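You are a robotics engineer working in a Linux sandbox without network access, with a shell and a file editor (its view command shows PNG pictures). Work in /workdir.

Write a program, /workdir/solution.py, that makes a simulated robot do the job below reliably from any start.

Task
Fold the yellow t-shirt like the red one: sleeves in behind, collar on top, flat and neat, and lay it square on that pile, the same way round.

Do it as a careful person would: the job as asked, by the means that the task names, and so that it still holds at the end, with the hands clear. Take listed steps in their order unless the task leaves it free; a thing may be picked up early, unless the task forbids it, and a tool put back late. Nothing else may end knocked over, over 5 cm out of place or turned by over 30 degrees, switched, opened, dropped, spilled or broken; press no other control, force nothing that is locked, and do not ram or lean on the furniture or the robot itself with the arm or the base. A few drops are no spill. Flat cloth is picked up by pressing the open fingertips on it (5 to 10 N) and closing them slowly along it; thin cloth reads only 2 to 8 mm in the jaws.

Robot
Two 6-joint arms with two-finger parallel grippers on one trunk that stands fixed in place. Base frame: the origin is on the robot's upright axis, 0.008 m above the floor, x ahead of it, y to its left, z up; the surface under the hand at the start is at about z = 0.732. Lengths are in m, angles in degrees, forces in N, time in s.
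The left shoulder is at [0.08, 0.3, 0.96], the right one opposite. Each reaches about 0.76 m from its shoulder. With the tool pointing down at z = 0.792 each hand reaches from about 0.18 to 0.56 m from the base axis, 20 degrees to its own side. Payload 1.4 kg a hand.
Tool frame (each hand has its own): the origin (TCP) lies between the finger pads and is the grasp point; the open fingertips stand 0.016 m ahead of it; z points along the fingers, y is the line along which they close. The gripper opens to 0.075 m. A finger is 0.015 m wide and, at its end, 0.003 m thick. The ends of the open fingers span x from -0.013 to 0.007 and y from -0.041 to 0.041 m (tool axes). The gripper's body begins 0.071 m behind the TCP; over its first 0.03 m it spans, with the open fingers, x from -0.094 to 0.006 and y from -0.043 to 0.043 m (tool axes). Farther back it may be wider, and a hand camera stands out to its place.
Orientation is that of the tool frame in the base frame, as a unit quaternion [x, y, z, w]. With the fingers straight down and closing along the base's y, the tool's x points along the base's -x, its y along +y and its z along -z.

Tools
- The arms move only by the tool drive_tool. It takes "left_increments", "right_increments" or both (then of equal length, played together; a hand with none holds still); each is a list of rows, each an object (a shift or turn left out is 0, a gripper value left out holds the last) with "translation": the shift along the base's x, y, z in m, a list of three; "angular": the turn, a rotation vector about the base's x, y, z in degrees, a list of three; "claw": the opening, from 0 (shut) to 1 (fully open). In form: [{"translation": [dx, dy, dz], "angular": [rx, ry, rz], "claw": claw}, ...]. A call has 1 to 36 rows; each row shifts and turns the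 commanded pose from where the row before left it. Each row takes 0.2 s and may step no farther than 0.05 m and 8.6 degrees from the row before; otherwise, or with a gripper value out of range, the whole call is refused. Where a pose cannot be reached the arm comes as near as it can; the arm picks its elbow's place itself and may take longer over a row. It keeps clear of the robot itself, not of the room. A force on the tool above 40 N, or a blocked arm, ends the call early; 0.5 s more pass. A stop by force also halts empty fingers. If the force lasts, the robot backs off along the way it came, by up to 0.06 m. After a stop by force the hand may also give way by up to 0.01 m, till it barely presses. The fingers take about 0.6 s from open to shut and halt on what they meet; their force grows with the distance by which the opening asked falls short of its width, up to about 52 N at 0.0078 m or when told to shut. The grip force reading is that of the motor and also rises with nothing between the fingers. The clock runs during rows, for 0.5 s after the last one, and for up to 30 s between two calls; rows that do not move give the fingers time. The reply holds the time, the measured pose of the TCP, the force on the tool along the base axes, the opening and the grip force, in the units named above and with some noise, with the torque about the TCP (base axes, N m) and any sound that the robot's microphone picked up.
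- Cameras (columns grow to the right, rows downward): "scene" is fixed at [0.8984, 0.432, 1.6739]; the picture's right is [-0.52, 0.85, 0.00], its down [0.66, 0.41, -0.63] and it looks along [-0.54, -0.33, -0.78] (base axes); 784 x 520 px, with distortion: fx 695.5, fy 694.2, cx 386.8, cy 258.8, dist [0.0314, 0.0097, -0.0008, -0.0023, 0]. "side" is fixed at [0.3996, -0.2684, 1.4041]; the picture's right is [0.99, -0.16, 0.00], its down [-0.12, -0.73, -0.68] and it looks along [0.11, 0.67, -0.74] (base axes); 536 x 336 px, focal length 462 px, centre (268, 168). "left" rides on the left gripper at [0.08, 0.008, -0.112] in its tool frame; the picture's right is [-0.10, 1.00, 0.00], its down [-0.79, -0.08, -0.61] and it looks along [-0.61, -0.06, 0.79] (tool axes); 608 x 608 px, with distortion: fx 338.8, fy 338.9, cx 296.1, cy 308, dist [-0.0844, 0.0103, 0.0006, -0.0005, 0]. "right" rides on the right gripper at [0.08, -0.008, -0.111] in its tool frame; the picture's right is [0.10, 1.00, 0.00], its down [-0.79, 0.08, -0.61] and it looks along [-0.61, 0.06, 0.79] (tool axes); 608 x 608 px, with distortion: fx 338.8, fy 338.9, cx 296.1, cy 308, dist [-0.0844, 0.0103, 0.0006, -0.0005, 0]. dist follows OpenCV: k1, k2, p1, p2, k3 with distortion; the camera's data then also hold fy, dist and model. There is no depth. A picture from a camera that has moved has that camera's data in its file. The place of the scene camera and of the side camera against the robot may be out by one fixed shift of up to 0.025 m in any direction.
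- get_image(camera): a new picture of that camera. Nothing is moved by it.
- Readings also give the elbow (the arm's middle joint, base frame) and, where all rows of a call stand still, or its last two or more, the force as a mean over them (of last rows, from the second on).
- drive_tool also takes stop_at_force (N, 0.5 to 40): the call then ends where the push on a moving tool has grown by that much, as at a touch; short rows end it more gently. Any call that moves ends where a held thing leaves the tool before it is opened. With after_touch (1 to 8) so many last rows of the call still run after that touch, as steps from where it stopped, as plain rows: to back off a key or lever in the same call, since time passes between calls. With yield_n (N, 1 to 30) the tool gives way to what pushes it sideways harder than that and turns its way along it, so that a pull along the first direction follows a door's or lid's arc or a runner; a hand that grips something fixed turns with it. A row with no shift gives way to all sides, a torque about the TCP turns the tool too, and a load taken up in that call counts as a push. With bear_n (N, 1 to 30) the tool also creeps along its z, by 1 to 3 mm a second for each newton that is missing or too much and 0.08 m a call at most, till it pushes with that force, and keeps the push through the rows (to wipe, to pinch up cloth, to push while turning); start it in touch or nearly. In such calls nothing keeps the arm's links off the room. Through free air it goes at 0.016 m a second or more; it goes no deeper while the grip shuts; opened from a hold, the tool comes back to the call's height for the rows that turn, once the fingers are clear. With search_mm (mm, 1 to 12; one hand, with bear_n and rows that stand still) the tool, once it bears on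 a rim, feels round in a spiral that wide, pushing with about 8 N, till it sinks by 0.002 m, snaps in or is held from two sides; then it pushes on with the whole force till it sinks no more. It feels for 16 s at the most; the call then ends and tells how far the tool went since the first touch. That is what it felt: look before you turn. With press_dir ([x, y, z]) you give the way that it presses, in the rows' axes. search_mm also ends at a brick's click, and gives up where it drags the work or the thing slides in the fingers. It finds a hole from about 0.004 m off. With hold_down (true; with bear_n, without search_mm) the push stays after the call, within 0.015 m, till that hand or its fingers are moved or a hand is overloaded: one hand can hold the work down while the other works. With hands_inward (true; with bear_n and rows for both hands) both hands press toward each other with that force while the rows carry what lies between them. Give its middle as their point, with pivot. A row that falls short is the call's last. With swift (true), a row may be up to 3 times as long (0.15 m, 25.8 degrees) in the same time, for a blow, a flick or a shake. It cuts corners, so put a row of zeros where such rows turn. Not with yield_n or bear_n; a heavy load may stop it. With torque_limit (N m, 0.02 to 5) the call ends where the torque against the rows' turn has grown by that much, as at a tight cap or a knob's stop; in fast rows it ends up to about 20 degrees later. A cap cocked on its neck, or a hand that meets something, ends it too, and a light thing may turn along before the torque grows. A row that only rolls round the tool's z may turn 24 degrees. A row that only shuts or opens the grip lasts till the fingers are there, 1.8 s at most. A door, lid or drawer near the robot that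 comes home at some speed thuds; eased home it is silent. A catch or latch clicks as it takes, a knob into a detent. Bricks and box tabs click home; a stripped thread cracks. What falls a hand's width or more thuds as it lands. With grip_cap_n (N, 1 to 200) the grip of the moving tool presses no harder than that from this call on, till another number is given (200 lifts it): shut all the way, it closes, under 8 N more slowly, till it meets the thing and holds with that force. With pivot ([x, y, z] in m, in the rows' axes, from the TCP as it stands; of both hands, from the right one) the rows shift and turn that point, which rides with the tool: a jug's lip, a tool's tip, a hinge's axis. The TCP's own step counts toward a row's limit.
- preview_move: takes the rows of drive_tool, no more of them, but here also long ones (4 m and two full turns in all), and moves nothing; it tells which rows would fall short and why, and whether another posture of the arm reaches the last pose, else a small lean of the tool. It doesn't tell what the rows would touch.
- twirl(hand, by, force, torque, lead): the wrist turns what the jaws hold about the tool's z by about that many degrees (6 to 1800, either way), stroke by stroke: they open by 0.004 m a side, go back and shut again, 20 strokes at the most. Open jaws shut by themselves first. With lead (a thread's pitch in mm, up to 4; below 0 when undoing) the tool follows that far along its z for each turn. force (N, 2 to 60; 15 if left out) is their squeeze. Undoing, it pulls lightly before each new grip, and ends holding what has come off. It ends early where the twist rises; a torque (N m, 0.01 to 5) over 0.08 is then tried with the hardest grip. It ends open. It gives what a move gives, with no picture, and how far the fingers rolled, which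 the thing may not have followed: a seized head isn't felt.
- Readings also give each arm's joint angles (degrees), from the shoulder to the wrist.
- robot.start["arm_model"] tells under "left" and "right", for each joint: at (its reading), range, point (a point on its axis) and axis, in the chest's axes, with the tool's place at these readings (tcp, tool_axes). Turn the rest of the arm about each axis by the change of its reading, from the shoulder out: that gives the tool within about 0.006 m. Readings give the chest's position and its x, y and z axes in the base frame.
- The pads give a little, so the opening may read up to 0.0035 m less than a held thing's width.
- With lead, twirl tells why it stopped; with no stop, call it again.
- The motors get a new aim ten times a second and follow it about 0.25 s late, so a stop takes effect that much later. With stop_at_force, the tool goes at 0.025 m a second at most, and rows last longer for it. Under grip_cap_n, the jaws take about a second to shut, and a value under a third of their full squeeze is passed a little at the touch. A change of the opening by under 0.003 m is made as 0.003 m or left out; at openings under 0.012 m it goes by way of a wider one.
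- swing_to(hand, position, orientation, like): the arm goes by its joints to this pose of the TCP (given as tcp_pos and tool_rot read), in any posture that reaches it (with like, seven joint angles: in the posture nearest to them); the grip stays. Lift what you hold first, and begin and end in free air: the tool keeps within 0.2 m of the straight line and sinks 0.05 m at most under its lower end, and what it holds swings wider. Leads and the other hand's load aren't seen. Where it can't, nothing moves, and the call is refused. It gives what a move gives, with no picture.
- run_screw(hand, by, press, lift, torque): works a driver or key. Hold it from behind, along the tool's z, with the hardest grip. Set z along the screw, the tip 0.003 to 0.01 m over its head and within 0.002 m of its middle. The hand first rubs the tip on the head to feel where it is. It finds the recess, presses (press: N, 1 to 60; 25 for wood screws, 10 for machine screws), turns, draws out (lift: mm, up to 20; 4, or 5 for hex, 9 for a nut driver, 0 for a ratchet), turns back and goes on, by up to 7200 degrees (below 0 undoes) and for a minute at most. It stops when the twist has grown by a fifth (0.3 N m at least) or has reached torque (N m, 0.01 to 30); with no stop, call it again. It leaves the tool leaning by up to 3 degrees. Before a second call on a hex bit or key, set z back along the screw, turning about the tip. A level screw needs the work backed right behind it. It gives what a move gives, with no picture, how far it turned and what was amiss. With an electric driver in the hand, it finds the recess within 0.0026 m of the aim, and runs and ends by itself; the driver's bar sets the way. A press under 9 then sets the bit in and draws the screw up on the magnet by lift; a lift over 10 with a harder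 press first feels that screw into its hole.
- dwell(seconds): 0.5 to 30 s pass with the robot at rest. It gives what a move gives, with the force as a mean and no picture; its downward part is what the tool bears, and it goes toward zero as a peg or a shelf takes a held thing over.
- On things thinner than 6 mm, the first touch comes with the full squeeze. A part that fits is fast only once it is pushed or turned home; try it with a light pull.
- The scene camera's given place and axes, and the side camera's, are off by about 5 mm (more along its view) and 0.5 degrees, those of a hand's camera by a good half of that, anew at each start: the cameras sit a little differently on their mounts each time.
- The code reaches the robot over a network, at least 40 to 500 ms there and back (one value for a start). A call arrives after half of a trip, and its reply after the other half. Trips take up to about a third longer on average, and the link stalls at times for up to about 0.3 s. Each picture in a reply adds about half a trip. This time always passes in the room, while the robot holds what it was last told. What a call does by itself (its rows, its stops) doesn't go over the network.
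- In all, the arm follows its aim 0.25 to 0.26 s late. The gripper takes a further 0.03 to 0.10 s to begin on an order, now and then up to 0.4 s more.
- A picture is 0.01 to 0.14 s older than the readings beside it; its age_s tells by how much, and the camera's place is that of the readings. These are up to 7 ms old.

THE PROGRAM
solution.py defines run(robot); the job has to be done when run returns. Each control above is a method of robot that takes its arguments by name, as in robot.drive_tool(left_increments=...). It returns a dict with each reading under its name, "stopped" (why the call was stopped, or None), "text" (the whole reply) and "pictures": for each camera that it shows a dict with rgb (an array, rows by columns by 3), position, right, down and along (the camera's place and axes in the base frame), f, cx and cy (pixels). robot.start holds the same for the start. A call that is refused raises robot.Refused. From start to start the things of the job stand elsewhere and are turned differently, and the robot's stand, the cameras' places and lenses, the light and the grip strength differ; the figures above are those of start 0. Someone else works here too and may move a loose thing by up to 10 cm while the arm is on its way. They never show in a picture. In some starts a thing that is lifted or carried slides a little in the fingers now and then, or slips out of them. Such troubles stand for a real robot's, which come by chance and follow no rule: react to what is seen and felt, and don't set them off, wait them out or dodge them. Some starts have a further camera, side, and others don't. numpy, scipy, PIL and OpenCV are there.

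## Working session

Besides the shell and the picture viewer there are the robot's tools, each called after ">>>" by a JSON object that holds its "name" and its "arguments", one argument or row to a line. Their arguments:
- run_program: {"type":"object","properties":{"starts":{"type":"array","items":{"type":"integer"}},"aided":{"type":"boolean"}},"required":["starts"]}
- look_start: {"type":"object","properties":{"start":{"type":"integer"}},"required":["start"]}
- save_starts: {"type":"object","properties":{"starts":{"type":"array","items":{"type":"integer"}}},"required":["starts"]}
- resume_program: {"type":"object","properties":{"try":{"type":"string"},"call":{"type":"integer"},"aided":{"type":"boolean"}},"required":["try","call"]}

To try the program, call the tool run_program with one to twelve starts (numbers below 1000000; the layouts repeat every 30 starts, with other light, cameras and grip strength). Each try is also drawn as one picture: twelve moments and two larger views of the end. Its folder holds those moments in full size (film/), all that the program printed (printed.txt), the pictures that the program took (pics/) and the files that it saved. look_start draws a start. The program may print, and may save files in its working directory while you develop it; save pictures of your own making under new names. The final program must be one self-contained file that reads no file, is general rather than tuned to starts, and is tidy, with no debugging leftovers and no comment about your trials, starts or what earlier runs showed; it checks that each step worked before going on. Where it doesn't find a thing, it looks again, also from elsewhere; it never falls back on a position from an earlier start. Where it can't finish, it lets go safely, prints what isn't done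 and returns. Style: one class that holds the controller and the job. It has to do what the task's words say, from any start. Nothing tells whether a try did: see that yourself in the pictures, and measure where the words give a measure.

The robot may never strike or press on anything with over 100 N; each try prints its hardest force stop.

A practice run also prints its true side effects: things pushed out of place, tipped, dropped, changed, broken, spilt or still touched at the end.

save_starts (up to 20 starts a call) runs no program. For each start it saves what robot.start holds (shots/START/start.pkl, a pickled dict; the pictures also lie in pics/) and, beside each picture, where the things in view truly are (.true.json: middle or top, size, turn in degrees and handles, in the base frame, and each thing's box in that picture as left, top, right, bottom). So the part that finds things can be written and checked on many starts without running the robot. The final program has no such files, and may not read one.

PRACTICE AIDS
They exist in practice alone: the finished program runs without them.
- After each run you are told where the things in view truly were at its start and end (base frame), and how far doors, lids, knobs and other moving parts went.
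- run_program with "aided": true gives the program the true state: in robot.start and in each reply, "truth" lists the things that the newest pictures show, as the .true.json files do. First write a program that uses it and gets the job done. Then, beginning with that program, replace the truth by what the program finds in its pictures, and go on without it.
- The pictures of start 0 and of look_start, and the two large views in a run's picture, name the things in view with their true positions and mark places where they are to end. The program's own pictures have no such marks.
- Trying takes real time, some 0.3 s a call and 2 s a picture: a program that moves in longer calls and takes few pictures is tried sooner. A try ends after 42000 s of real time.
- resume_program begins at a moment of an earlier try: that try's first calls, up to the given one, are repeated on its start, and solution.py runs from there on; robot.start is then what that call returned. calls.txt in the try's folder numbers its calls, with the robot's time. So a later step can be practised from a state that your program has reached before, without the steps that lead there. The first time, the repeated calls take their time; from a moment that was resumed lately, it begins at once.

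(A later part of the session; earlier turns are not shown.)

```bash
cd /workdir && cat src/a_head.py
```

```text
"""Folds a t-shirt that lies back up and lays it on a pile of folded ones.

Both sides are turned in, which leaves a strip. Its hem is laid on the shoulders, which leaves a packet. That is
turned over onto the pile, collar on top. Lengths are in m, forces in N, angles in degrees (joints: radians).
"""
import re
from contextlib import suppress
from itertools import product
from types import SimpleNamespace as Record

import cv2
import numpy as np
from scipy.ndimage import map_coordinates
from scipy.optimize import minimize
from scipy.spatial.transform import Rotation

UP = np.array([0.0, 0.0, 1.0])
SIDE = {"left": 1, "right": -1}
OTHER = {"left": "right", "right": "left"}

OPEN = 0.075                                        # widest opening of the jaws
TIP = np.array([-0.003, 0.0, 0.016])                # between the fingertips, tool frame
CAMERA = np.array([0.083, 0.0, -0.127])             # from the fingertips, tool axes
STIFFNESS = np.array([80.0, 80, 80, 10, 10, 10])    # of the joints, N m / rad
STICTION = np.radians([0.13, 0.38, 0.38, 0.2, 0.25, 0.25])
TRUNK_EDGE = np.array([0.095, 0.0, -0.065])         # its upper front edge, from an arm's first joint
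HAND_BALLS = np.array([[0.085, 0, -0.135, 0.032], [-0.045, 0.02, -0.105, 0.04], [-0.045, -0.02, -0.105, 0.04],
                       [0, 0, -0.147, 0.06], [0, 0, -0.04, 0.032]])     # from the fingertips, with radius
LEANS = sorted(product(range(-32, 61, 4), (0, -8, 8)), key=lambda lean: abs(lean[0]) + 2 * abs(lean[1]))
# What is fitted for each arm: joint zeros, sags, shift of the arm, shift and turn of its camera.
FIT_SPREAD = [0.01] * 3 + [0.05, 0.03, 0.035] + [0.002] * 3 + [0.03] * 3 + [0.003, 0.003, 0.006] + [0.005] * 3

FOLD_INSET = 0.0065                                 # of a side's fold line, from the pile's half width
HEM_CLEAR = 0.236                                   # least x at which both hands can take the hem
HEM_BITE = 0.021                                    # how much of the hem is pinched
HEM_SHORT = 0.028                                   # the hem is laid so far short of the collar's end
HEM_SHIFT = 0.004                                   # and so far to the left
HEM_STRETCH = 0.004                                 # each hand goes so far outward, to keep it taut
GRIP_AHEAD = 0.026                                  # of the packet's middle, where its weight balances
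GRIP_DEPTH = 0.048                                  # how far the fingers go in over the packet's side
GAPE = 0.062                                        # their opening meanwhile
LANDING = np.array([0.001, 0.008, 0.069])           # of the fingertips, from their place on a packet on the table
SHIRT_WEIGHT = 1.3
# The packet's way across the pile. Each waypoint: the share of the way from the landing place to the pile's right
# edge; the height in lengths of what hangs from the fingers; the hand's lean (see flipped); the share of its twist.
APPROACH = ((-0.64, 0.34, 0.4, 0),)
TURN_OVER = ((0, 0.56, 0.3, 0), (0.7, 0.76, 0.2, 0.5), (1.02, 0.925, 0.05, 1), (0.91, 0.81, -0.25, 0.85),
             (0.67, 0.56, -0.45, 0.5))
LAY_DOWN = ((0.4, 0.3, -0.73, 0.17), (0.2, 0.1, -0.93, 0), (0, 0, -1, 0))

PACKET_RIM = 0.015                                  # height of the folded shirt's outline
PILE_RIM = 0.035                                    # height of the top shirt's outline
PILE_TOP = 0.041
PILE_FRINGE = np.array([0.012, 0.006])              # what its outline loses to shade and at the collar's points
CELL = 0.002                                        # of the top-down map
MAP_X, MAP_Y = np.meshgrid(np.arange(0.9, 0.08, -CELL), np.arange(0.7, -0.8, -CELL), indexing="ij")


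def heading(degrees):
    return np.array([np.cos(np.radians(degrees)), np.sin(np.radians(degrees)), 0.0])


def bearing(vector):
    return np.degrees(np.arctan2(vector[1], vector[0]))


def wrap(degrees):
    return (degrees + 180) % 360 - 180


def attitude(yaw, pitch=0.0, roll=0.0):
    """Fingers down, hand facing yaw; they lean ahead by pitch and to its left by roll."""
    return Rotation.from_euler("ZXY", [yaw, roll, -pitch], degrees=True).as_matrix() * [-1, 1, -1]


def flipped(yaw, skew, dip, lean):
    """The hand on a packet that lies to its left (lean 1), hangs from it (0) or lies to its right (-1)."""
    return Rotation.from_euler("Z", yaw, degrees=True).as_matrix() @ Rotation.from_euler(
        "XYX", [90 * lean, -skew, -dip * lean], degrees=True).as_matrix() * [-1, 1, -1]


def turn(rotvec):
    return cv2.Rodrigues(np.asarray(rotvec, float))[0]


def turn_between(start, end):
    return Rotation.from_matrix(end @ start.T).as_rotvec()


def pose(tip, axes, width, press=0.0, rows=1):
    """A waypoint: true fingertip place, tool axes, opening, downward push in N, fewest rows."""
    return Record(tip=np.array(tip, float), axes=axes, width=width, press=press, rows=rows)


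def frame(origin, yaw):
    """A level frame: u runs along yaw (hem to collar), v to the left of it."""
    return Record(origin=np.array(origin, float), yaw=yaw, axes=np.array([heading(yaw), heading(yaw + 90), UP]))


def spot(within, u, v, z=0.0):
    return within.origin + np.array([u, v, z]) @ within.axes


def local(within, points):
    return ((points - within.origin) @ within.axes[:2].T).T


def map_distance(point):
    return np.hypot(MAP_X - point[0], MAP_Y - point[1])


class ShirtFolder:
    def __init__(self, robot):
        self.robot = robot
        self.reading = robot.start
        self.table = 0.74
        self.bare_table = np.zeros(MAP_X.shape, np.uint8)
        self.table_top = self.cloth = self.shirt = self.cut = self.pile = None
        self.arms = {hand: self.build_arm(hand) for hand in SIDE}
        for hand in SIDE:
            self.resync(hand)

    # ------------------------------------------------------------------ kinematics

    def build_arm(self, hand):
        model = self.robot.start["arm_model"][hand]
        chest = np.array(self.robot.start["chest position"])
        used = [i for i, axis in enumerate(model["axis"]) if np.linalg.norm(axis) > 0.5]
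        axis = np.array(model["axis"])[used]
        axes = Rotation.from_matrix(np.array(model["tool_axes"]).T).as_matrix()
        return Record(used=used, at=np.radians(model["at"])[used], range=np.radians(model["range"])[used],
                      point=np.array(model["point"])[used] + chest,
                      axis=axis / np.linalg.norm(axis, axis=1)[:, None],
                      tip=np.array(model["tcp"]) + chest + axes @ TIP, axes=axes,
                      fit=np.zeros(18), way=np.zeros(6), width=OPEN, adrift=False)

    def joints(self, hand):
        return np.radians(self.reading[hand + "_joint angles"])[self.arms[hand].used]

    def forward(self, hand, q):
        """Fingertip, tool axes, Jacobian at the fingertip and the joints' places."""
        arm = self.arms[hand]
        rot, shift, points, axes = np.eye(3), np.zeros(3), np.zeros((6, 3)), np.zeros((6, 3))
        for i in range(6):
            points[i], axes[i] = rot @ arm.point[i] + shift, rot @ arm.axis[i]
            rot = rot @ turn(arm.axis[i] * (q[i] - arm.at[i]))
            shift = points[i] - rot @ arm.point[i]
        tip = rot @ arm.tip + shift
        return tip, rot @ arm.axes, np.vstack([np.cross(axes, tip - points).T, axes.T]), points

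    def inverse(self, hand, tip, axes, q=None):
        """True joint angles for a true pose, and whether they reach it."""
        arm = self.arms[hand]
        tip = tip - arm.fit[9:12]
        if q is None:
            swing = np.radians(bearing(tip - arm.point[0])) * arm.axis[0, 2]
            q = np.r_[swing, np.radians([35, 90, 40, 90, 0])]
        weight = np.array([1, 1, 1, 0.2, 0.2, 0.2])
        for _ in range(25):
            at, at_axes, jacobian, _ = self.forward(hand, q)
            error = np.r_[tip - at, turn_between(at_axes, axes)] * weight
            if np.linalg.norm(error) < 2e-4:
                return q, True
            jacobian = jacobian * weight[:, None]
            step = np.linalg.solve(jacobian.T @ jacobian + 1e-4 * np.eye(6), jacobian.T @ error)
            q = np.clip(q + step * min(1, 0.5 / np.abs(step).max()), *arm.range.T)
        return q, False

    def error_terms(self, hand, q):
        """Maps six zero errors and three sags under gravity to the joints' errors."""
        tip, _, jacobian, points = self.forward(hand, q)
        masses = np.array([1.0, 0.6, 0.4, 0.4, 0.6])
        centres = np.vstack([points[2:], (tip + points[5]) / 2])
        terms = np.eye(6, 9)
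        for j in (1, 2, 3):
            lever = masses[j - 1:] @ (centres[j - 1:] - points[j])
            terms[j, 5 + j] = np.cross(lever, -9.8 * UP) @ jacobian[3:, j]
        return terms

    def joint_error(self, hand, q):
        return self.error_terms(hand, q) @ self.arms[hand].fit[:9]

    def twist_terms(self, hand, q, point):
        """Maps the joints' errors and a shift of the arm to the shift and turn of a point on the tool."""
        _, _, jacobian, points = self.forward(hand, q)
        by_joint = np.vstack([np.cross(jacobian[3:].T, point - points).T, jacobian[3:]])
        return np.c_[by_joint @ self.error_terms(hand, q), np.eye(6, 3)]

    def true_pose(self, hand):
        axes = Rotation.from_quat(self.reading[hand + "_tool_rot"]).as_matrix()
        tip = self.reading[hand + "_tcp_pos"] + axes @ TIP
        twist = self.twist_terms(hand, self.joints(hand), tip) @ self.arms[hand].fit[:12]
        return pose(tip + twist[:3], turn(twist[3:]) @ axes, self.arms[hand].width)

    def comfortable(self, hand, tip, axes):
        """Whether a pose is reached well inside the joints' ranges and clear of the trunk."""
        arm = self.arms[hand]
        if np.linalg.norm(tip - 0.18 * axes[:, 2] - arm.point[0]) > 0.57:
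            return False
        q, reached = self.inverse(hand, tip, axes)
        q = q - self.joint_error(hand, q)
        low, high = arm.range.T + np.radians([[5, 5, 22, 5, 12, 4], [-5, -5, -12, -4, -12, -4]])
        if not reached or np.any(q < low) or np.any(q > high):
            return False
        tip, axes = self.forward(hand, q)[:2]
        balls = tip + HAND_BALLS[:, :3] @ axes.T - arm.point[0]
        from_trunk = np.linalg.norm(np.maximum(balls - TRUNK_EDGE, 0)[:, ::2], axis=1)
        from_shoulder = np.linalg.norm(balls[:, :2], axis=1)
        return bool(np.all(from_trunk > HAND_BALLS[:, 3]) and np.all(from_shoulder > 2.8 * HAND_BALLS[:, 3]))

    # ---------------------------------------------------------------------- motion

    def resync(self, hand, way=0.0):
        """Works the commanded pose out from the measured one, which lags by friction the way the joints went."""
        arm, q = self.arms[hand], self.joints(hand)
        lag = self.forward(hand, q)[2] @ (STICTION * way)
        arm.command = (self.reading[hand + "_tcp_pos"] + lag[:3],
                       turn(lag[3:]) @ Rotation.from_quat(self.reading[hand + "_tool_rot"]).as_matrix())
        arm.goal, arm.q, arm.way = self.true_pose(hand), q + self.joint_error(hand, q), way

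    def anchor(self, hand):
        """Gives the commanded pose outright, so that the robot's and this program's agree exactly."""
        arm = self.arms[hand]
        with suppress(self.robot.Refused):
            self.reading = self.robot.swing_to(
                hand=hand, position=arm.command[0].tolist(), like=list(self.reading[hand + "_joint angles"]),
                orientation=Rotation.from_matrix(arm.command[1]).as_quat().tolist())
            arm.adrift = False

    def row_to(self, hand, goal):
        """One row toward a true pose, allowing for joint errors, friction and the push asked."""
        arm = self.arms[hand]
        q, _ = self.inverse(hand, goal.tip, goal.axes, arm.q)
        arm.way = np.clip(arm.way + (q - arm.q) / np.radians(0.4), -1, 1)
        tip, axes, jacobian, _ = self.forward(hand, q)
        aim = q - self.joint_error(hand, q) + STICTION * arm.way - goal.press * jacobian[2] / STIFFNESS
        aim_tip, aim_axes = self.forward(hand, aim)[:2]
        axes = aim_axes @ axes.T @ goal.axes
        tcp = goal.tip - arm.fit[9:12] + aim_tip - tip - axes @ TIP
        shift, spin = tcp - arm.command[0], turn_between(arm.command[1], axes)
        shift *= min(1, 0.0495 / (np.linalg.norm(shift) + 1e-9))
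        spin *= min(1, np.radians(8.5) / (np.linalg.norm(spin) + 1e-9))
        row = {"translation": shift.tolist(), "angular": np.degrees(spin).tolist()}
        if goal.width != arm.width:
            row["claw"] = float(np.clip(goal.width / OPEN, 0, 1))
        arm.command = (arm.command[0] + shift, turn(spin) @ arm.command[1])
        arm.q, arm.goal, arm.width, goal.way = q, goal, goal.width, arm.way
        return row

    def move(self, paths, step=0.035, patience=0):
        """Plays a list of waypoints for each hand named; False at a stop or after more short rows than patience."""
        goals = {hand: [self.arms[hand].goal] for hand in paths}
        for ends in zip(*paths.values()):
            starts = [part[-1] for part in goals.values()]
            spins = [turn_between(a.axes, b.axes) for a, b in zip(starts, ends)]
            count = int(np.ceil(max(max(np.linalg.norm(b.tip - a.tip) / step, np.degrees(np.linalg.norm(s)) / 7.5,
                                        b.rows) for a, b, s in zip(starts, ends, spins))))
            for part, a, b, spin in zip(goals.values(), starts, ends, spins):
                part += [pose(a.tip + t * (b.tip - a.tip), turn(t * spin) @ a.axes, a.width + t * (b.width - a.width),
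                              a.press + t * (b.press - a.press)) for t in np.linspace(0, 1, count + 1)[1:]]
        first, total = 1, max(map(len, goals.values()))
        while first < total:
            self.reading = self.robot.drive_tool(**{
                hand + "_increments": [self.row_to(hand, goal) for goal in part[first:first + 36]]
                for hand, part in goals.items()})
            stopped = self.reading["stopped"]
            if not stopped and "out of reach" not in self.reading["text"]:
                first += 36
                continue
            row = re.search(r"row (\d+)", self.reading["text"])
            first = min(total, first + (max(1, int(row[1])) if row else 36))
            for hand, part in goals.items():
                self.arms[hand].width, self.arms[hand].adrift = part[first - 1].width, True
                self.resync(hand, 0.0 if stopped else part[first - 1].way)
            if stopped or not patience:
                return False
            patience -= 1
        return True

    def travel(self, goals):
        """Takes hands to poses through free air, their joints turning evenly."""
        paths = {}
        for hand, goal in goals.items():
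            arm = self.arms[hand]
            paths[hand] = []
            for q in np.linspace(arm.q, self.inverse(hand, goal.tip, goal.axes)[0], 5)[1:-1]:
                tip, axes = self.forward(hand, q)[:2]
                tip = tip + arm.fit[9:12]
                tip[2] = max(tip[2], min(arm.goal.tip[2], goal.tip[2]))
                paths[hand].append(pose(tip, axes, goal.width))
            paths[hand].append(goal)
        arrived = self.move(paths, step=0.045)
        for hand in goals:
            if arrived and self.arms[hand].adrift:
                self.anchor(hand)
        return arrived

    def rest(self):
        self.reading = self.robot.dwell(seconds=0.5)

    def step_aside(self, hand):
        return self.travel({hand: pose([0.27, 0.35 * SIDE[hand], 1.01], attitude(-45 * SIDE[hand], 18), OPEN)})

    def touch_table(self, hand, place):
        """Feels for the bare table at a place; lists the touch, if there was one, for adjust."""
        arm = self.arms[hand]
        above = pose(place + 0.1 * UP, attitude(bearing(place - arm.point[0])), 0)
        self.travel({hand: above})
        self.move({hand: [pose(place + 0.02 * UP, above.axes, 0)]})
        self.reading = self.robot.drive_tool(
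            **{hand + "_increments": [{"translation": [0, 0, -0.003]}] * 20}, stop_at_force=7)
        self.resync(hand)
        terms = self.twist_terms(hand, self.joints(hand), arm.goal.tip)[2]
        touched = self.reading["stopped"] and abs(arm.goal.tip[2] - self.table) < 0.012
        felt = [(hand, arm.goal.tip[2] - terms @ arm.fit[:12], terms)] if touched else []
        self.move({hand: [above]})
        return felt

    # --------------------------------------------------------------------- cameras

    def picture(self, hand):
        """A picture of a hand's camera, with what is needed to correct its pose."""
        shot = self.robot.get_image(camera=hand)["pictures"][hand]
        place = np.array(shot["position"], float)
        axes = Rotation.from_matrix(np.array([shot["right"], shot["down"], shot["along"]]).T).as_matrix()
        terms = np.c_[self.twist_terms(hand, self.joints(hand), place), np.kron(np.eye(2), axes)]
        return Record(hand=hand, shot=shot, rgb=np.asarray(shot["rgb"]), place=place, axes=axes, terms=terms)

    def camera_pose(self, view):
        twist = view.terms @ self.arms[view.hand].fit
        return view.place + twist[:3], turn(twist[3:]) @ view.axes

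    def project(self, view, points):
        place, axes = self.camera_pose(view)
        seen = ((points - place) @ axes).astype(np.float32)
        depth = np.maximum(seen[..., 2], 1e-3)
        x, y = np.clip(seen[..., 0] / depth, -1.6, 1.6), np.clip(seen[..., 1] / depth, -1.6, 1.6)
        shot = view.shot
        k1, k2, p1, p2, k3 = map(float, shot.get("dist", np.zeros(5)))
        r2 = x * x + y * y
        gain = 1 + r2 * (k1 + r2 * (k2 + r2 * k3))
        return ((x * gain + 2 * p1 * x * y + p2 * (r2 + 2 * x * x)) * shot["f"] + shot["cx"],
                (y * gain + p1 * (r2 + 2 * y * y) + 2 * p2 * x * y) * shot.get("fy", shot["f"]) + shot["cy"])

    def from_above(self, view, image, height):
        """An image of a view laid onto the map, as if all that it shows lay at that height."""
        columns, rows = self.project(view, np.stack([MAP_X, MAP_Y, np.full_like(MAP_X, height)], -1))
        return cv2.remap(image, columns.astype(np.float32), rows.astype(np.float32), cv2.INTER_LINEAR)

    @staticmethod
    def colours(view):
        """Masks of the yellow shirt, the red shirt and the table top."""
        hue, saturation, value = cv2.split(cv2.cvtColor(cv2.GaussianBlur(view.rgb, (0, 0), 0.8), cv2.COLOR_RGB2HSV))
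        return Record(yellow=(hue >= 15) & (hue <= 38) & (saturation > 70) & (value > 60),
                      red=((hue <= 8) | (hue >= 168)) & (saturation > 95) & (value > 55),
                      table=(hue >= 90) & (hue <= 120) & (saturation > 50) & (value > 70))

    # ----------------------------------------------------------------- calibration

    def table_grain(self, view):
        """The table's mottle in a view, from above, and where it is seen."""
        bare = cv2.erode(self.colours(view).table.astype(np.float32), np.ones((7, 7)))
        grey = np.log(cv2.GaussianBlur(view.rgb.astype(np.float32).sum(2), (0, 0), 0.8) + 10)
        grey, bare = cv2.split(self.from_above(view, cv2.merge([grey, bare]), self.table))
        near = map_distance(view.place) < 2.3 * (view.place[2] - self.table)
        bare = cv2.erode(((bare > 0.99) & near).astype(np.float32), np.ones((5, 5)))
        fine, coarse = (cv2.GaussianBlur(grey * bare, (0, 0), s) / (cv2.GaussianBlur(bare, (0, 0), s) + 1e-6)
                        for s in (1, 4))
        return np.clip(fine - coarse, -0.03, 0.03) * bare, cv2.blur(bare, (37, 37))

    @staticmethod
    def match_grain(first, second, search):
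        """Rows of (row, column) in one map and (row, column) of the same mottle in the other."""
        half, found = 18, []
        padded = cv2.copyMakeBorder(second[0], *[search] * 4, cv2.BORDER_CONSTANT)
        shared = ((first[1] > 0.8) & (second[1] > 0.6))[half:-half:half, half:-half:half]
        for i, j in np.argwhere(shared) * half:
            size = 2 * half + 1
            score = cv2.matchTemplate(padded[i:i + size + 2 * search, j:j + size + 2 * search],
                                      first[0][i:i + size, j:j + size], cv2.TM_CCORR_NORMED)
            a, b = np.unravel_index(score.argmax(), score.shape)
            if score[a, b] > 0.55 and 0 < min(a, b) and max(a, b) < 2 * search:
                da, db = ((s[2] - s[0]) / (4 * s[1] - 2 * s[0] - 2 * s[2] + 1e-9)
                          for s in (score[a - 1:a + 2, b], score[a, b - 1:b + 2]))
                found.append((i + half, j + half, i + half + a + da - search, j + half + b + db - search))
        found = np.array(found).reshape(-1, 4)
        if len(found) < 7:
            return found[:0]
        warp, agree = cv2.findHomography(found[:, :2], found[:, 2:], cv2.RANSAC, 1.0)
        if warp is None or agree.sum() < 7:
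            return found[:0]
        found = found[agree[:, 0] > 0]
        return found[np.linspace(0, len(found) - 1, min(len(found), 24)).astype(int)]

    def match_views(self, views, search):
        """Pairs of sight lines, in their cameras' axes, that meet on the table."""
        grains = [self.table_grain(view) for view in views]
        indices, rays = [np.zeros((0, 2), int)], [np.zeros((0, 2, 3))]
        for i in range(len(views)):
            for j in range(i):
                found = self.match_grain(grains[i], grains[j], search)
                pair = []
                for k, cells in ((i, found[:, :2]), (j, found[:, 2:])):
                    place, axes = self.camera_pose(views[k])
                    pair.append((self.places(cells) - place) @ axes)
                indices.append(np.tile([i, j], (len(found), 1)))
                rays.append(np.stack(pair, 1))
        return np.vstack(indices), np.vstack(rays)

    def places(self, cells):
        """Places on the table of map cells given as rows of (row, column)."""
        return np.c_[[MAP_X[0, 0], MAP_Y[0, 0]] - cells * CELL, np.full(len(cells), self.table)]

    def adjust(self, views, matches, touches=()):
        """Fits both arms' errors and the table's height to matched sight lines and touches; returns the misfit."""
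        indices, rays = matches
        spread = np.r_[FIT_SPREAD, FIT_SPREAD, 0.03]
        prior = np.r_[np.zeros(36), self.table]
        ahead = {}
        for hand, arm in self.arms.items():
            tip = arm.point[0] + [0.32, 0, -0.1]
            ahead[hand] = self.twist_terms(hand, self.inverse(hand, tip, attitude(0))[0], tip)[:3]

        def misfit(values):
            self.arms["left"].fit, self.arms["right"].fit, self.table = values[:18], values[18:36], values[36]
            places, axes = (np.array(part)[indices] for part in zip(*map(self.camera_pose, views)))
            sight = np.einsum("nkij,nkj->nki", axes, rays)
            height = places[..., 2:] - self.table
            hits = places[..., :2] - sight[..., :2] * height / sight[..., 2:]
            felt = [(z + terms @ self.arms[hand].fit[:12] - self.table) / 0.0001 for hand, z, terms in touches]
            tips_off = np.ravel([ahead[hand] @ arm.fit[:12] for hand, arm in self.arms.items()])
            return np.r_[((hits[:, 0] - hits[:, 1]) / height.sum(1)).ravel() / 0.002,
                         felt, 8 * tips_off / 0.003, 8 * (values - prior) / spread]

        values = np.r_[self.arms["left"].fit, self.arms["right"].fit, self.table]
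        for _ in range(8):
            rest = misfit(values)
            slope = np.array([(misfit(values + 1e-6 * unit) - rest) / 1e-6 for unit in np.eye(37)]).T
            weight = np.where(np.arange(len(rest)) < 2 * len(rays), 1 / np.sqrt(1 + rest ** 2), 1)
            values = values - np.linalg.solve(slope.T @ (slope * weight[:, None]), slope.T @ (weight * rest))
        return np.median(np.abs(misfit(values)[:2 * len(rays)])) if len(rays) else np.inf

    def look(self, x=0.28, y=0.21, z=1.06, yaw=-25, pitch=18, roll=0):
        """Pictures from both hands: the left one at this pose, the right one at its mirror image."""
        goals = {hand: pose([x, s * y, z], attitude(s * yaw, pitch, s * roll), OPEN) for hand, s in SIDE.items()}
        if not self.travel(goals):
            for hand, goal in goals.items():
                self.travel({hand: goal})
        self.rest()
        return [self.picture(hand) for hand in SIDE]

    def calibrate(self):
        """Finds how far the arms' readings are off, from the table's mottle in several views."""
        views = []
        for where in ((0.30, 0.30, 0.99, -65, 5, 0), (0.36, 0.17, 0.93, -20, 0, 10), (0.42, 0.13, 0.98, -10, 20, 0),
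                      (0.42, 0.28, 0.92, 0, 15, -20), (0.30, 0.30, 0.98, 60, 0, 0), (0.30, 0.17, 0.98, 35, 10, -15),
                      (0.25, 0.20, 1.02, -15, 8, 0), ()):
            views += self.look(*where)
        for search in (28, 6):
            matches = self.match_views(views, search)
            self.adjust(views, matches)
        bare = np.max([self.table_grain(view)[1] for view in views], 0) > 0.95
        bare = self.places(np.argwhere(cv2.erode(bare.astype(np.uint8), np.ones((5, 5)))))
        touches = []
        for hand, arm in self.arms.items():
            away = np.linalg.norm((bare - arm.point[0])[:, :2], axis=1)
            cost = np.abs(away - 0.38) + 0.1 * np.abs(bare[:, 1] - 0.2 * SIDE[hand]) + (bare[:, 0] < 0.29)
            touches += self.touch_table(hand, bare[cost.argmin()])
            self.step_aside(hand)
        misfit = self.adjust(views, matches, touches)
        for hand, arm in self.arms.items():
            arm.goal = self.true_pose(hand)
        self.note("cal", misfit, self.table, [t[1] for t in touches])
        if misfit > 3 or not touches:
            raise RuntimeError("the hands' places over the table can't be worked out")
        return views
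```

```bash
cd /workdir && cat src/b_1vision.py
```

```text
    # -------------------------------------------------------------- finding things

    @staticmethod
    def largest(mask, convex=False):
        """A mask's largest patch, with its holes or all its hollows filled."""
        mask = cv2.morphologyEx(mask.astype(np.uint8), cv2.MORPH_OPEN, np.ones((3, 3)))
        outlines = sorted(cv2.findContours(mask, cv2.RETR_EXTERNAL, cv2.CHAIN_APPROX_NONE)[0], key=cv2.contourArea)
        mask[:] = 0
        for outline in outlines[-1:]:
            cv2.fillPoly(mask, [cv2.convexHull(outline) if convex else outline], 1)
        return mask

    def map_table(self, views, within=True):
        """Adds the bare table that the views show to the area in which things are looked for."""
        seen = sum(self.from_above(view, self.colours(view).table.astype(np.float32), self.table) for view in views)
        self.bare_table |= self.largest((seen > min(1.5, len(views) / 2)) & within)
        self.table_top = cv2.dilate(self.largest(self.bare_table, convex=True), np.ones((21, 21)))

    def patch(self, views, colour, height):
        """Map mask of the largest patch of a colour that lies so high above the table."""
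        votes = 0
        for view in views:
            masks = self.colours(view)
            vote = getattr(masks, colour).astype(np.float32) - masks.table
            slant = map_distance(view.place) / (view.place[2] - self.table)
            votes = votes + self.from_above(view, vote, self.table + height) / (1 + slant ** 2) ** 2
        return self.largest(votes * self.table_top > 0.02)

    def unmoved(self, hand, colour, mask, place, radius, allowed=0.05):
        """Whether a new picture shows a patch of colour, round a place, where its mask has it."""
        view = self.picture(hand)
        masks = self.colours(view)
        seen = self.from_above(view, getattr(masks, colour).astype(np.float32) - masks.table, place[2])
        seen *= self.table_top * (map_distance(place) < radius)
        margin = cv2.getStructuringElement(cv2.MORPH_ELLIPSE, (11, 11))
        wrong = np.where(seen > 0, seen * (1 - cv2.dilate(mask, margin)), -seen * cv2.erode(mask, margin))
        self.note("WRONG", int(1000 * wrong.sum() / (np.abs(seen).sum() + 1)))
        return wrong.sum() <= allowed * np.abs(seen).sum()

    def rim(self, mask):
        return self.places(np.argwhere(mask > cv2.erode(mask, np.ones((3, 3)))))

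    @staticmethod
    def on_map(image, points):
        """An image's values at places of the map."""
        cells = ([MAP_X[0, 0], MAP_Y[0, 0]] - points[:, :2]) / CELL
        return map_coordinates(image.astype(np.float32), cells.T, order=1, mode="nearest")

    def measure_shirt(self, mask):
        """The open shirt's frame, from the middle of its hem, and its measures."""
        points = self.places(np.argwhere(mask))
        centre = points.mean(0)

        def symmetry(yaw):
            across = heading(yaw + 90)
            return self.on_map(mask, points[::7] - 2 * np.outer((points[::7] - centre) @ across, across)).mean()

        yaw = max(np.arange(-90, 90, 3), key=symmetry)
        yaw = max(yaw + np.arange(-2, 2.1, 0.25), key=symmetry)
        u, v = local(frame(centre, yaw), points)
        if u[np.abs(v).argmax()] < 0:
            yaw, u, v = wrap(yaw + 180), -u, -v
        hem = np.percentile(u, 0.2)
        u, v = u - hem, np.abs(v)
        half = np.percentile(v[u < 0.3 * u.max()], 99.5)
        cuff = np.array([[u[i], v[i]] for i in (np.argmax(v - u - (v < half + 0.02)), np.argmax(v + 0.3 * u))])
        return frame(centre + hem * heading(yaw), yaw), Record(length=u.max(), half=half, cuff=cuff,
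                                                               symmetry=symmetry(yaw))

    def follow(self, shirt, known, mask):
        """The frame in which a known part of the outline, (u, v), best fits a mask."""
        edge = mask > cv2.erode(mask, np.ones((3, 3)))
        away = np.minimum(cv2.distanceTransform((~edge).astype(np.uint8), cv2.DIST_L2, 5) * CELL, 0.012)
        found = []
        for yaw in shirt.yaw + np.arange(-40, 41, 2):
            cells = np.round(-known.T @ frame(shirt.origin, yaw).axes[:2, :2] / CELL).astype(int)
            corner = cells.min(0)
            stencil = np.zeros(cells.max(0) - corner + 1, np.float32)
            np.add.at(stencil, tuple((cells - corner).T), 1 / len(cells))
            least, _, at, _ = cv2.minMaxLoc(cv2.matchTemplate(away, stencil, cv2.TM_CCORR))
            found.append((least, *self.places(np.array([at[::-1] - corner]))[0, :2], yaw))
        start = np.array(min(found)[1:])

        def misfit(values):
            guess = frame([*values[:2], self.table], values[2])
            return self.on_map(away, guess.origin + known.T @ guess.axes[:2]).mean()

        best = minimize(misfit, start, method="Nelder-Mead",
                        options={"initial_simplex": start + np.eye(4, 3) * [CELL, CELL, 1], "maxiter": 50})
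        return frame([*best.x[:2], self.table], best.x[2])

    @staticmethod
    def box(points, yaw):
        """The tightest rectangle round points, turned within 45 degrees of yaw: its middle frame, with size."""
        centre, _, angle = cv2.minAreaRect(points[:, :2].astype(np.float32))
        middle = frame([*centre, points[0, 2]], yaw + (angle - yaw + 45) % 90 - 45)
        middle.size = np.ptp(local(middle, points), axis=1)
        return middle

    def measure_pile(self, views):
        """The top shirt's middle frame, with its size and mask, or None where it isn't seen."""
        mask = self.largest(self.patch(views, "red", PILE_RIM), convex=True)
        if mask.sum() * CELL ** 2 < 0.008:
            return None
        points = self.places(np.argwhere(mask))
        red = np.max([self.on_map(self.from_above(view, self.colours(view).red.astype(np.float32),
                                                  self.table + PILE_RIM), points) for view in views], 0)
        # The print lies away from the collar, and the shoulders leave the corners beside it empty.
        to_collar = np.average(points, 0, red) + self.box(points, 0).origin - 2 * points.mean(0)
        pile = self.box(points, bearing(to_collar))
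        length, width = pile.size
        pile.mask, pile.whole = mask, len(points) * CELL ** 2 > 0.87 * length * width and length > width > 0.8 * length
        return pile

    def look_down(self, point, first_swing=0):
        """A picture from the right hand, taken from as straight above a point as the arm allows."""
        outward = bearing(point - self.arms["right"].point[0])
        swings = sorted(range(-90, 91, 30), key=lambda swing: abs(swing - first_swing))
        for tilt, far, swing in product((0, 7, 14, 21, 30, 40), (0.37, 0.33), swings):
            lean = turn(np.radians(tilt) * heading(outward - 90))
            axes = lean @ attitude(outward + swing, -14)
            tip = point + far * lean @ UP - axes @ CAMERA
            if self.comfortable("right", tip, axes):
                self.travel({"right": pose(tip, axes, OPEN)})
                break
        self.rest()
        views = [self.picture("right")]
        self.map_table(views, map_distance(point) < 0.2)
        return views

    def find_pile(self):
        """Takes a close look at the pile, and looks round for it if it isn't where it was last seen."""
        for swing in (0, 60, -60, 0):
            self.pile = self.pile or self.measure_pile(self.look(0.3, 0.32, 1.04, 20 + swing / 2, 12))
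            if self.pile:
                self.pile = self.measure_pile(self.look_down(spot(self.pile, 0, 0, PILE_RIM), swing))
            if self.pile and self.pile.whole:
                return
            self.note("PILE again", self.pile and self.pile.size)
        raise RuntimeError("the pile can't be made out")

    def survey(self):
        """Maps the yellow cloth; if hardly any is seen, from other places too."""
        views = []
        for where in ((), (0.36, 0.2, 1.04, -10, 22), (0.3, 0.32, 1.04, 20, 12)):
            views += self.look(*where)
            self.cloth = self.patch(views, "yellow", 0.004)
            if self.cloth.sum() * CELL ** 2 > 0.015:
                return
        raise RuntimeError("the yellow shirt isn't to be seen")

    def find_shirt(self):
        """Measures the open shirt, from other places too if its outline comes out lopsided."""
        self.survey()
        for x in (0.24, 0.36, None):
            self.shirt, self.cut = self.measure_shirt(self.cloth)
            self.note("SHIRT", round(self.cut.symmetry, 3), round(self.cut.length, 3))
            if self.cut.symmetry > 0.93:
                return
            if x:
                views = self.look(x, 0.3, 1.04, -45, 18) + self.look(x, 0.15, 1.04, 0, 18)
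                self.cloth = self.patch(views, "yellow", 0.004)
        raise RuntimeError("the yellow shirt doesn't lie spread out")

    def track(self, known):
        """Finds the shirt's frame anew by a part of its outline, (u, v), that hasn't changed shape."""
        self.survey()
        self.shirt = self.follow(self.shirt, known, self.cloth)
        self.note("follow", self.shirt.origin, self.shirt.yaw)

    def outline(self):
        return local(self.shirt, self.rim(self.cloth))

    def measure_packet(self, point, yaw):
        """The middle frame, with size, of the folded shirt near a point at the height of its outline."""
        for swing in (0, 60, -60):
            self.cloth = self.patch(self.look_down(point, swing), "yellow", point[2] - self.table)
            if self.cloth.sum() * CELL ** 2 < 0.01:
                self.survey()
            packet = self.box(self.rim(self.cloth), yaw)
            if np.linalg.norm(local(packet, point)) < 0.035:
                break
            point = np.r_[packet.origin[:2], point[2]]
        return packet
```

```bash
cd /workdir && cat src/b_2hands.py
```

```text
    # -------------------------------------------------------------- handling cloth

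    def reach(self, hand, tip, axes, width, press=0.0, rows=1):
        """A waypoint whose tool leans as little as it takes for the arm to get there."""
        outward = bearing(tip - self.arms[hand].point[0])
        leant = (turn(np.radians(lean * heading(outward - 90) + roll * heading(outward))) @ axes
                 for lean, roll in LEANS)
        return pose(tip, next((it for it in leant if self.comfortable(hand, tip, it)), axes), width, press, rows)

    def holding(self, hand, thickness=0.0005):
        return self.reading[hand + "_grip_width"] > thickness

    def plan_grip(self, hand, edge, inward, bite, end, spin=0, pitches=range(-20, 46, 5), facing=None):
        """The best way to pinch an edge and take it to end, the hand turning by spin; or None."""
        inner = edge + bite * heading(inward)
        width = bite + 0.016
        facing = bearing(edge - self.arms[hand].point[0]) / 2 if facing is None else facing
        yaw = facing + min(wrap(inward + 90 - facing), wrap(inward - 90 - facing), key=abs)
        best = None
        for pitch in sorted(pitches, key=abs):
            if best and abs(pitch) >= best.cost:
                break
            if not all(self.comfortable(hand, at, attitude(yaw, pitch))
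                       for at in (inner, inner - width / 2 * heading(inward), inner + 0.04 * UP)):
                continue
            leans = sorted((abs(pitch) + 1.5 * abs(p - pitch) + 1.2 * abs(r), p, r)
                           for p in pitches for r in range(-30, 31, 10))
            lean = next((it for it in leans if self.comfortable(hand, end, attitude(yaw + spin, *it[1:]))), None)
            if lean is None:
                break
            if not best or lean[0] < best.cost:
                best = Record(hand=hand, inner=inner, inward=heading(inward), width=width, cost=lean[0],
                              first=np.array([yaw, pitch, 0.0]), last=np.array([yaw + spin, *lean[1:]]))
        return best

    def pinch(self, grips, press):
        """One finger stands on the cloth while the other sweeps its edge up against it; True if all hands hold."""
        wide, shut = {}, {}
        for grip in grips:
            axes = attitude(*grip.first)
            shut[grip.hand] = grip.inner + 0.009 * abs(axes[2, 0]) * UP
            wide[grip.hand] = pose(shut[grip.hand] - grip.width / 2 * grip.inward, axes, grip.width)
        for hand in SIDE.keys() - wide.keys():
            self.step_aside(hand)
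        high, near = ({hand: self.reach(hand, at.tip + z * UP, at.axes, at.width, rows=3) for hand, at in wide.items()}
                      for z in (0.07, 0.032))
        if (self.travel(high) and self.move({hand: [at] for hand, at in near.items()})
                and all(self.unmoved(hand, "yellow", self.cloth, at + 0.003 * UP, 0.06) for hand, at in shut.items())):
            paths = {}
            for hand, at in wide.items():
                off = (near[hand].tip - self.true_pose(hand).tip) * [1, 1, 0]
                low = shut[hand] + off
                paths[hand] = [pose(at.tip + off + 0.008 * UP, at.axes, at.width, rows=2),
                               pose(at.tip + off, at.axes, at.width, press, rows=3),
                               pose(low, at.axes, 0, press, rows=6), pose(low, at.axes, 0, rows=3),
                               pose(low + 0.018 * UP, at.axes, 0, rows=2)]
            held = self.move(paths) and all(map(self.holding, wide))
            self.note("PINCH", *["%.1f" % (1000 * self.reading[hand + "_grip_width"]) for hand in wide])
            self.seen("shut", *wide)
            if held:
                return True
            self.move({hand: [pose(shut[hand] + 0.006 * UP, at.axes, self.arms[hand].width),
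                              pose(at.tip + 0.006 * UP, at.axes, at.width, rows=3)] for hand, at in wide.items()},
                      patience=4)
        self.move({hand: [at] for hand, at in high.items()}, patience=4)
        return False

    def arc(self, grip, start, end, height):
        """Eight waypoints that turn a pinched edge over."""
        path = []
        for angle in np.linspace(0, np.pi, 9)[1:]:
            share = (1 - np.cos(angle)) / 2
            axes = attitude(*grip.first + min(1, 1.3 * share) * (grip.last - grip.first))
            tip = start + share * (end - start)
            tip[2] += (self.table + height - tip[2]) * np.sin(angle)
            path.append(self.reach(grip.hand, tip, axes, 0))
        return path

    def let_go(self, hands, ahead):
        """Opens while moving on, so that the trailing finger strokes the pinched edge flat."""
        self.move({hand: [self.reach(hand, self.arms[hand].goal.tip + far * ahead + high * UP,
                                     self.arms[hand].goal.axes, 0.024, rows=2)
                          for far, high in ((0.01, 0), (0.035, 0.004), (0.035, 0.06))] for hand in hands}, patience=6)

    def jaw(self, lower, axes, width, press=0.0, rows=3):
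        """A waypoint of the right hand, lying on its side, by the place of its lower fingertip."""
        return self.reach("right", lower + width / 2 * axes[:, 1] * np.sign(axes[2, 1]), axes, width, press, rows)

    def pat(self, packet):
        """Flattens the shirt on the pile with the right hand's fingertips."""
        by_shoulder = np.linalg.norm(local(packet, self.arms["right"].point[0])) < 0.27
        axes = attitude(packet.yaw, -22 if by_shoulder else 0)
        path = [self.reach("right", spot(packet, u, v, PILE_TOP + z), axes, 0.05, press, rows)
                for u, v in product((0.054, -0.008, -0.07), (0.045, -0.045))
                for z, press, rows in ((0.062, 0, 2), (0.007, 7, 4), (0.007, 7, 2), (0.062, 0, 3))]
        if self.travel({"right": path[0]}):
            self.move({"right": path[1:]}, patience=8)

    def withdraw(self):
        """Sets down whatever is still held, and takes both hands clear."""
        for hand, arm in self.arms.items():
            with suppress(self.robot.Refused):
                at = arm.goal
                if not arm.width and self.holding(hand):
                    low = np.r_[at.tip[:2], min(at.tip[2], self.table + 0.07)]
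                    path = [self.reach(hand, low, at.axes, width, rows=3) for width in (0, 0.04)]
                    self.move({hand: path}, patience=8)
                high = np.r_[at.tip[:2], max(at.tip[2], self.table + 0.14)]
                self.move({hand: [self.reach(hand, high, at.axes, max(arm.width, 0.04))]}, patience=4)
        for hand in SIDE:
            with suppress(self.robot.Refused):
                self.step_aside(hand)
```

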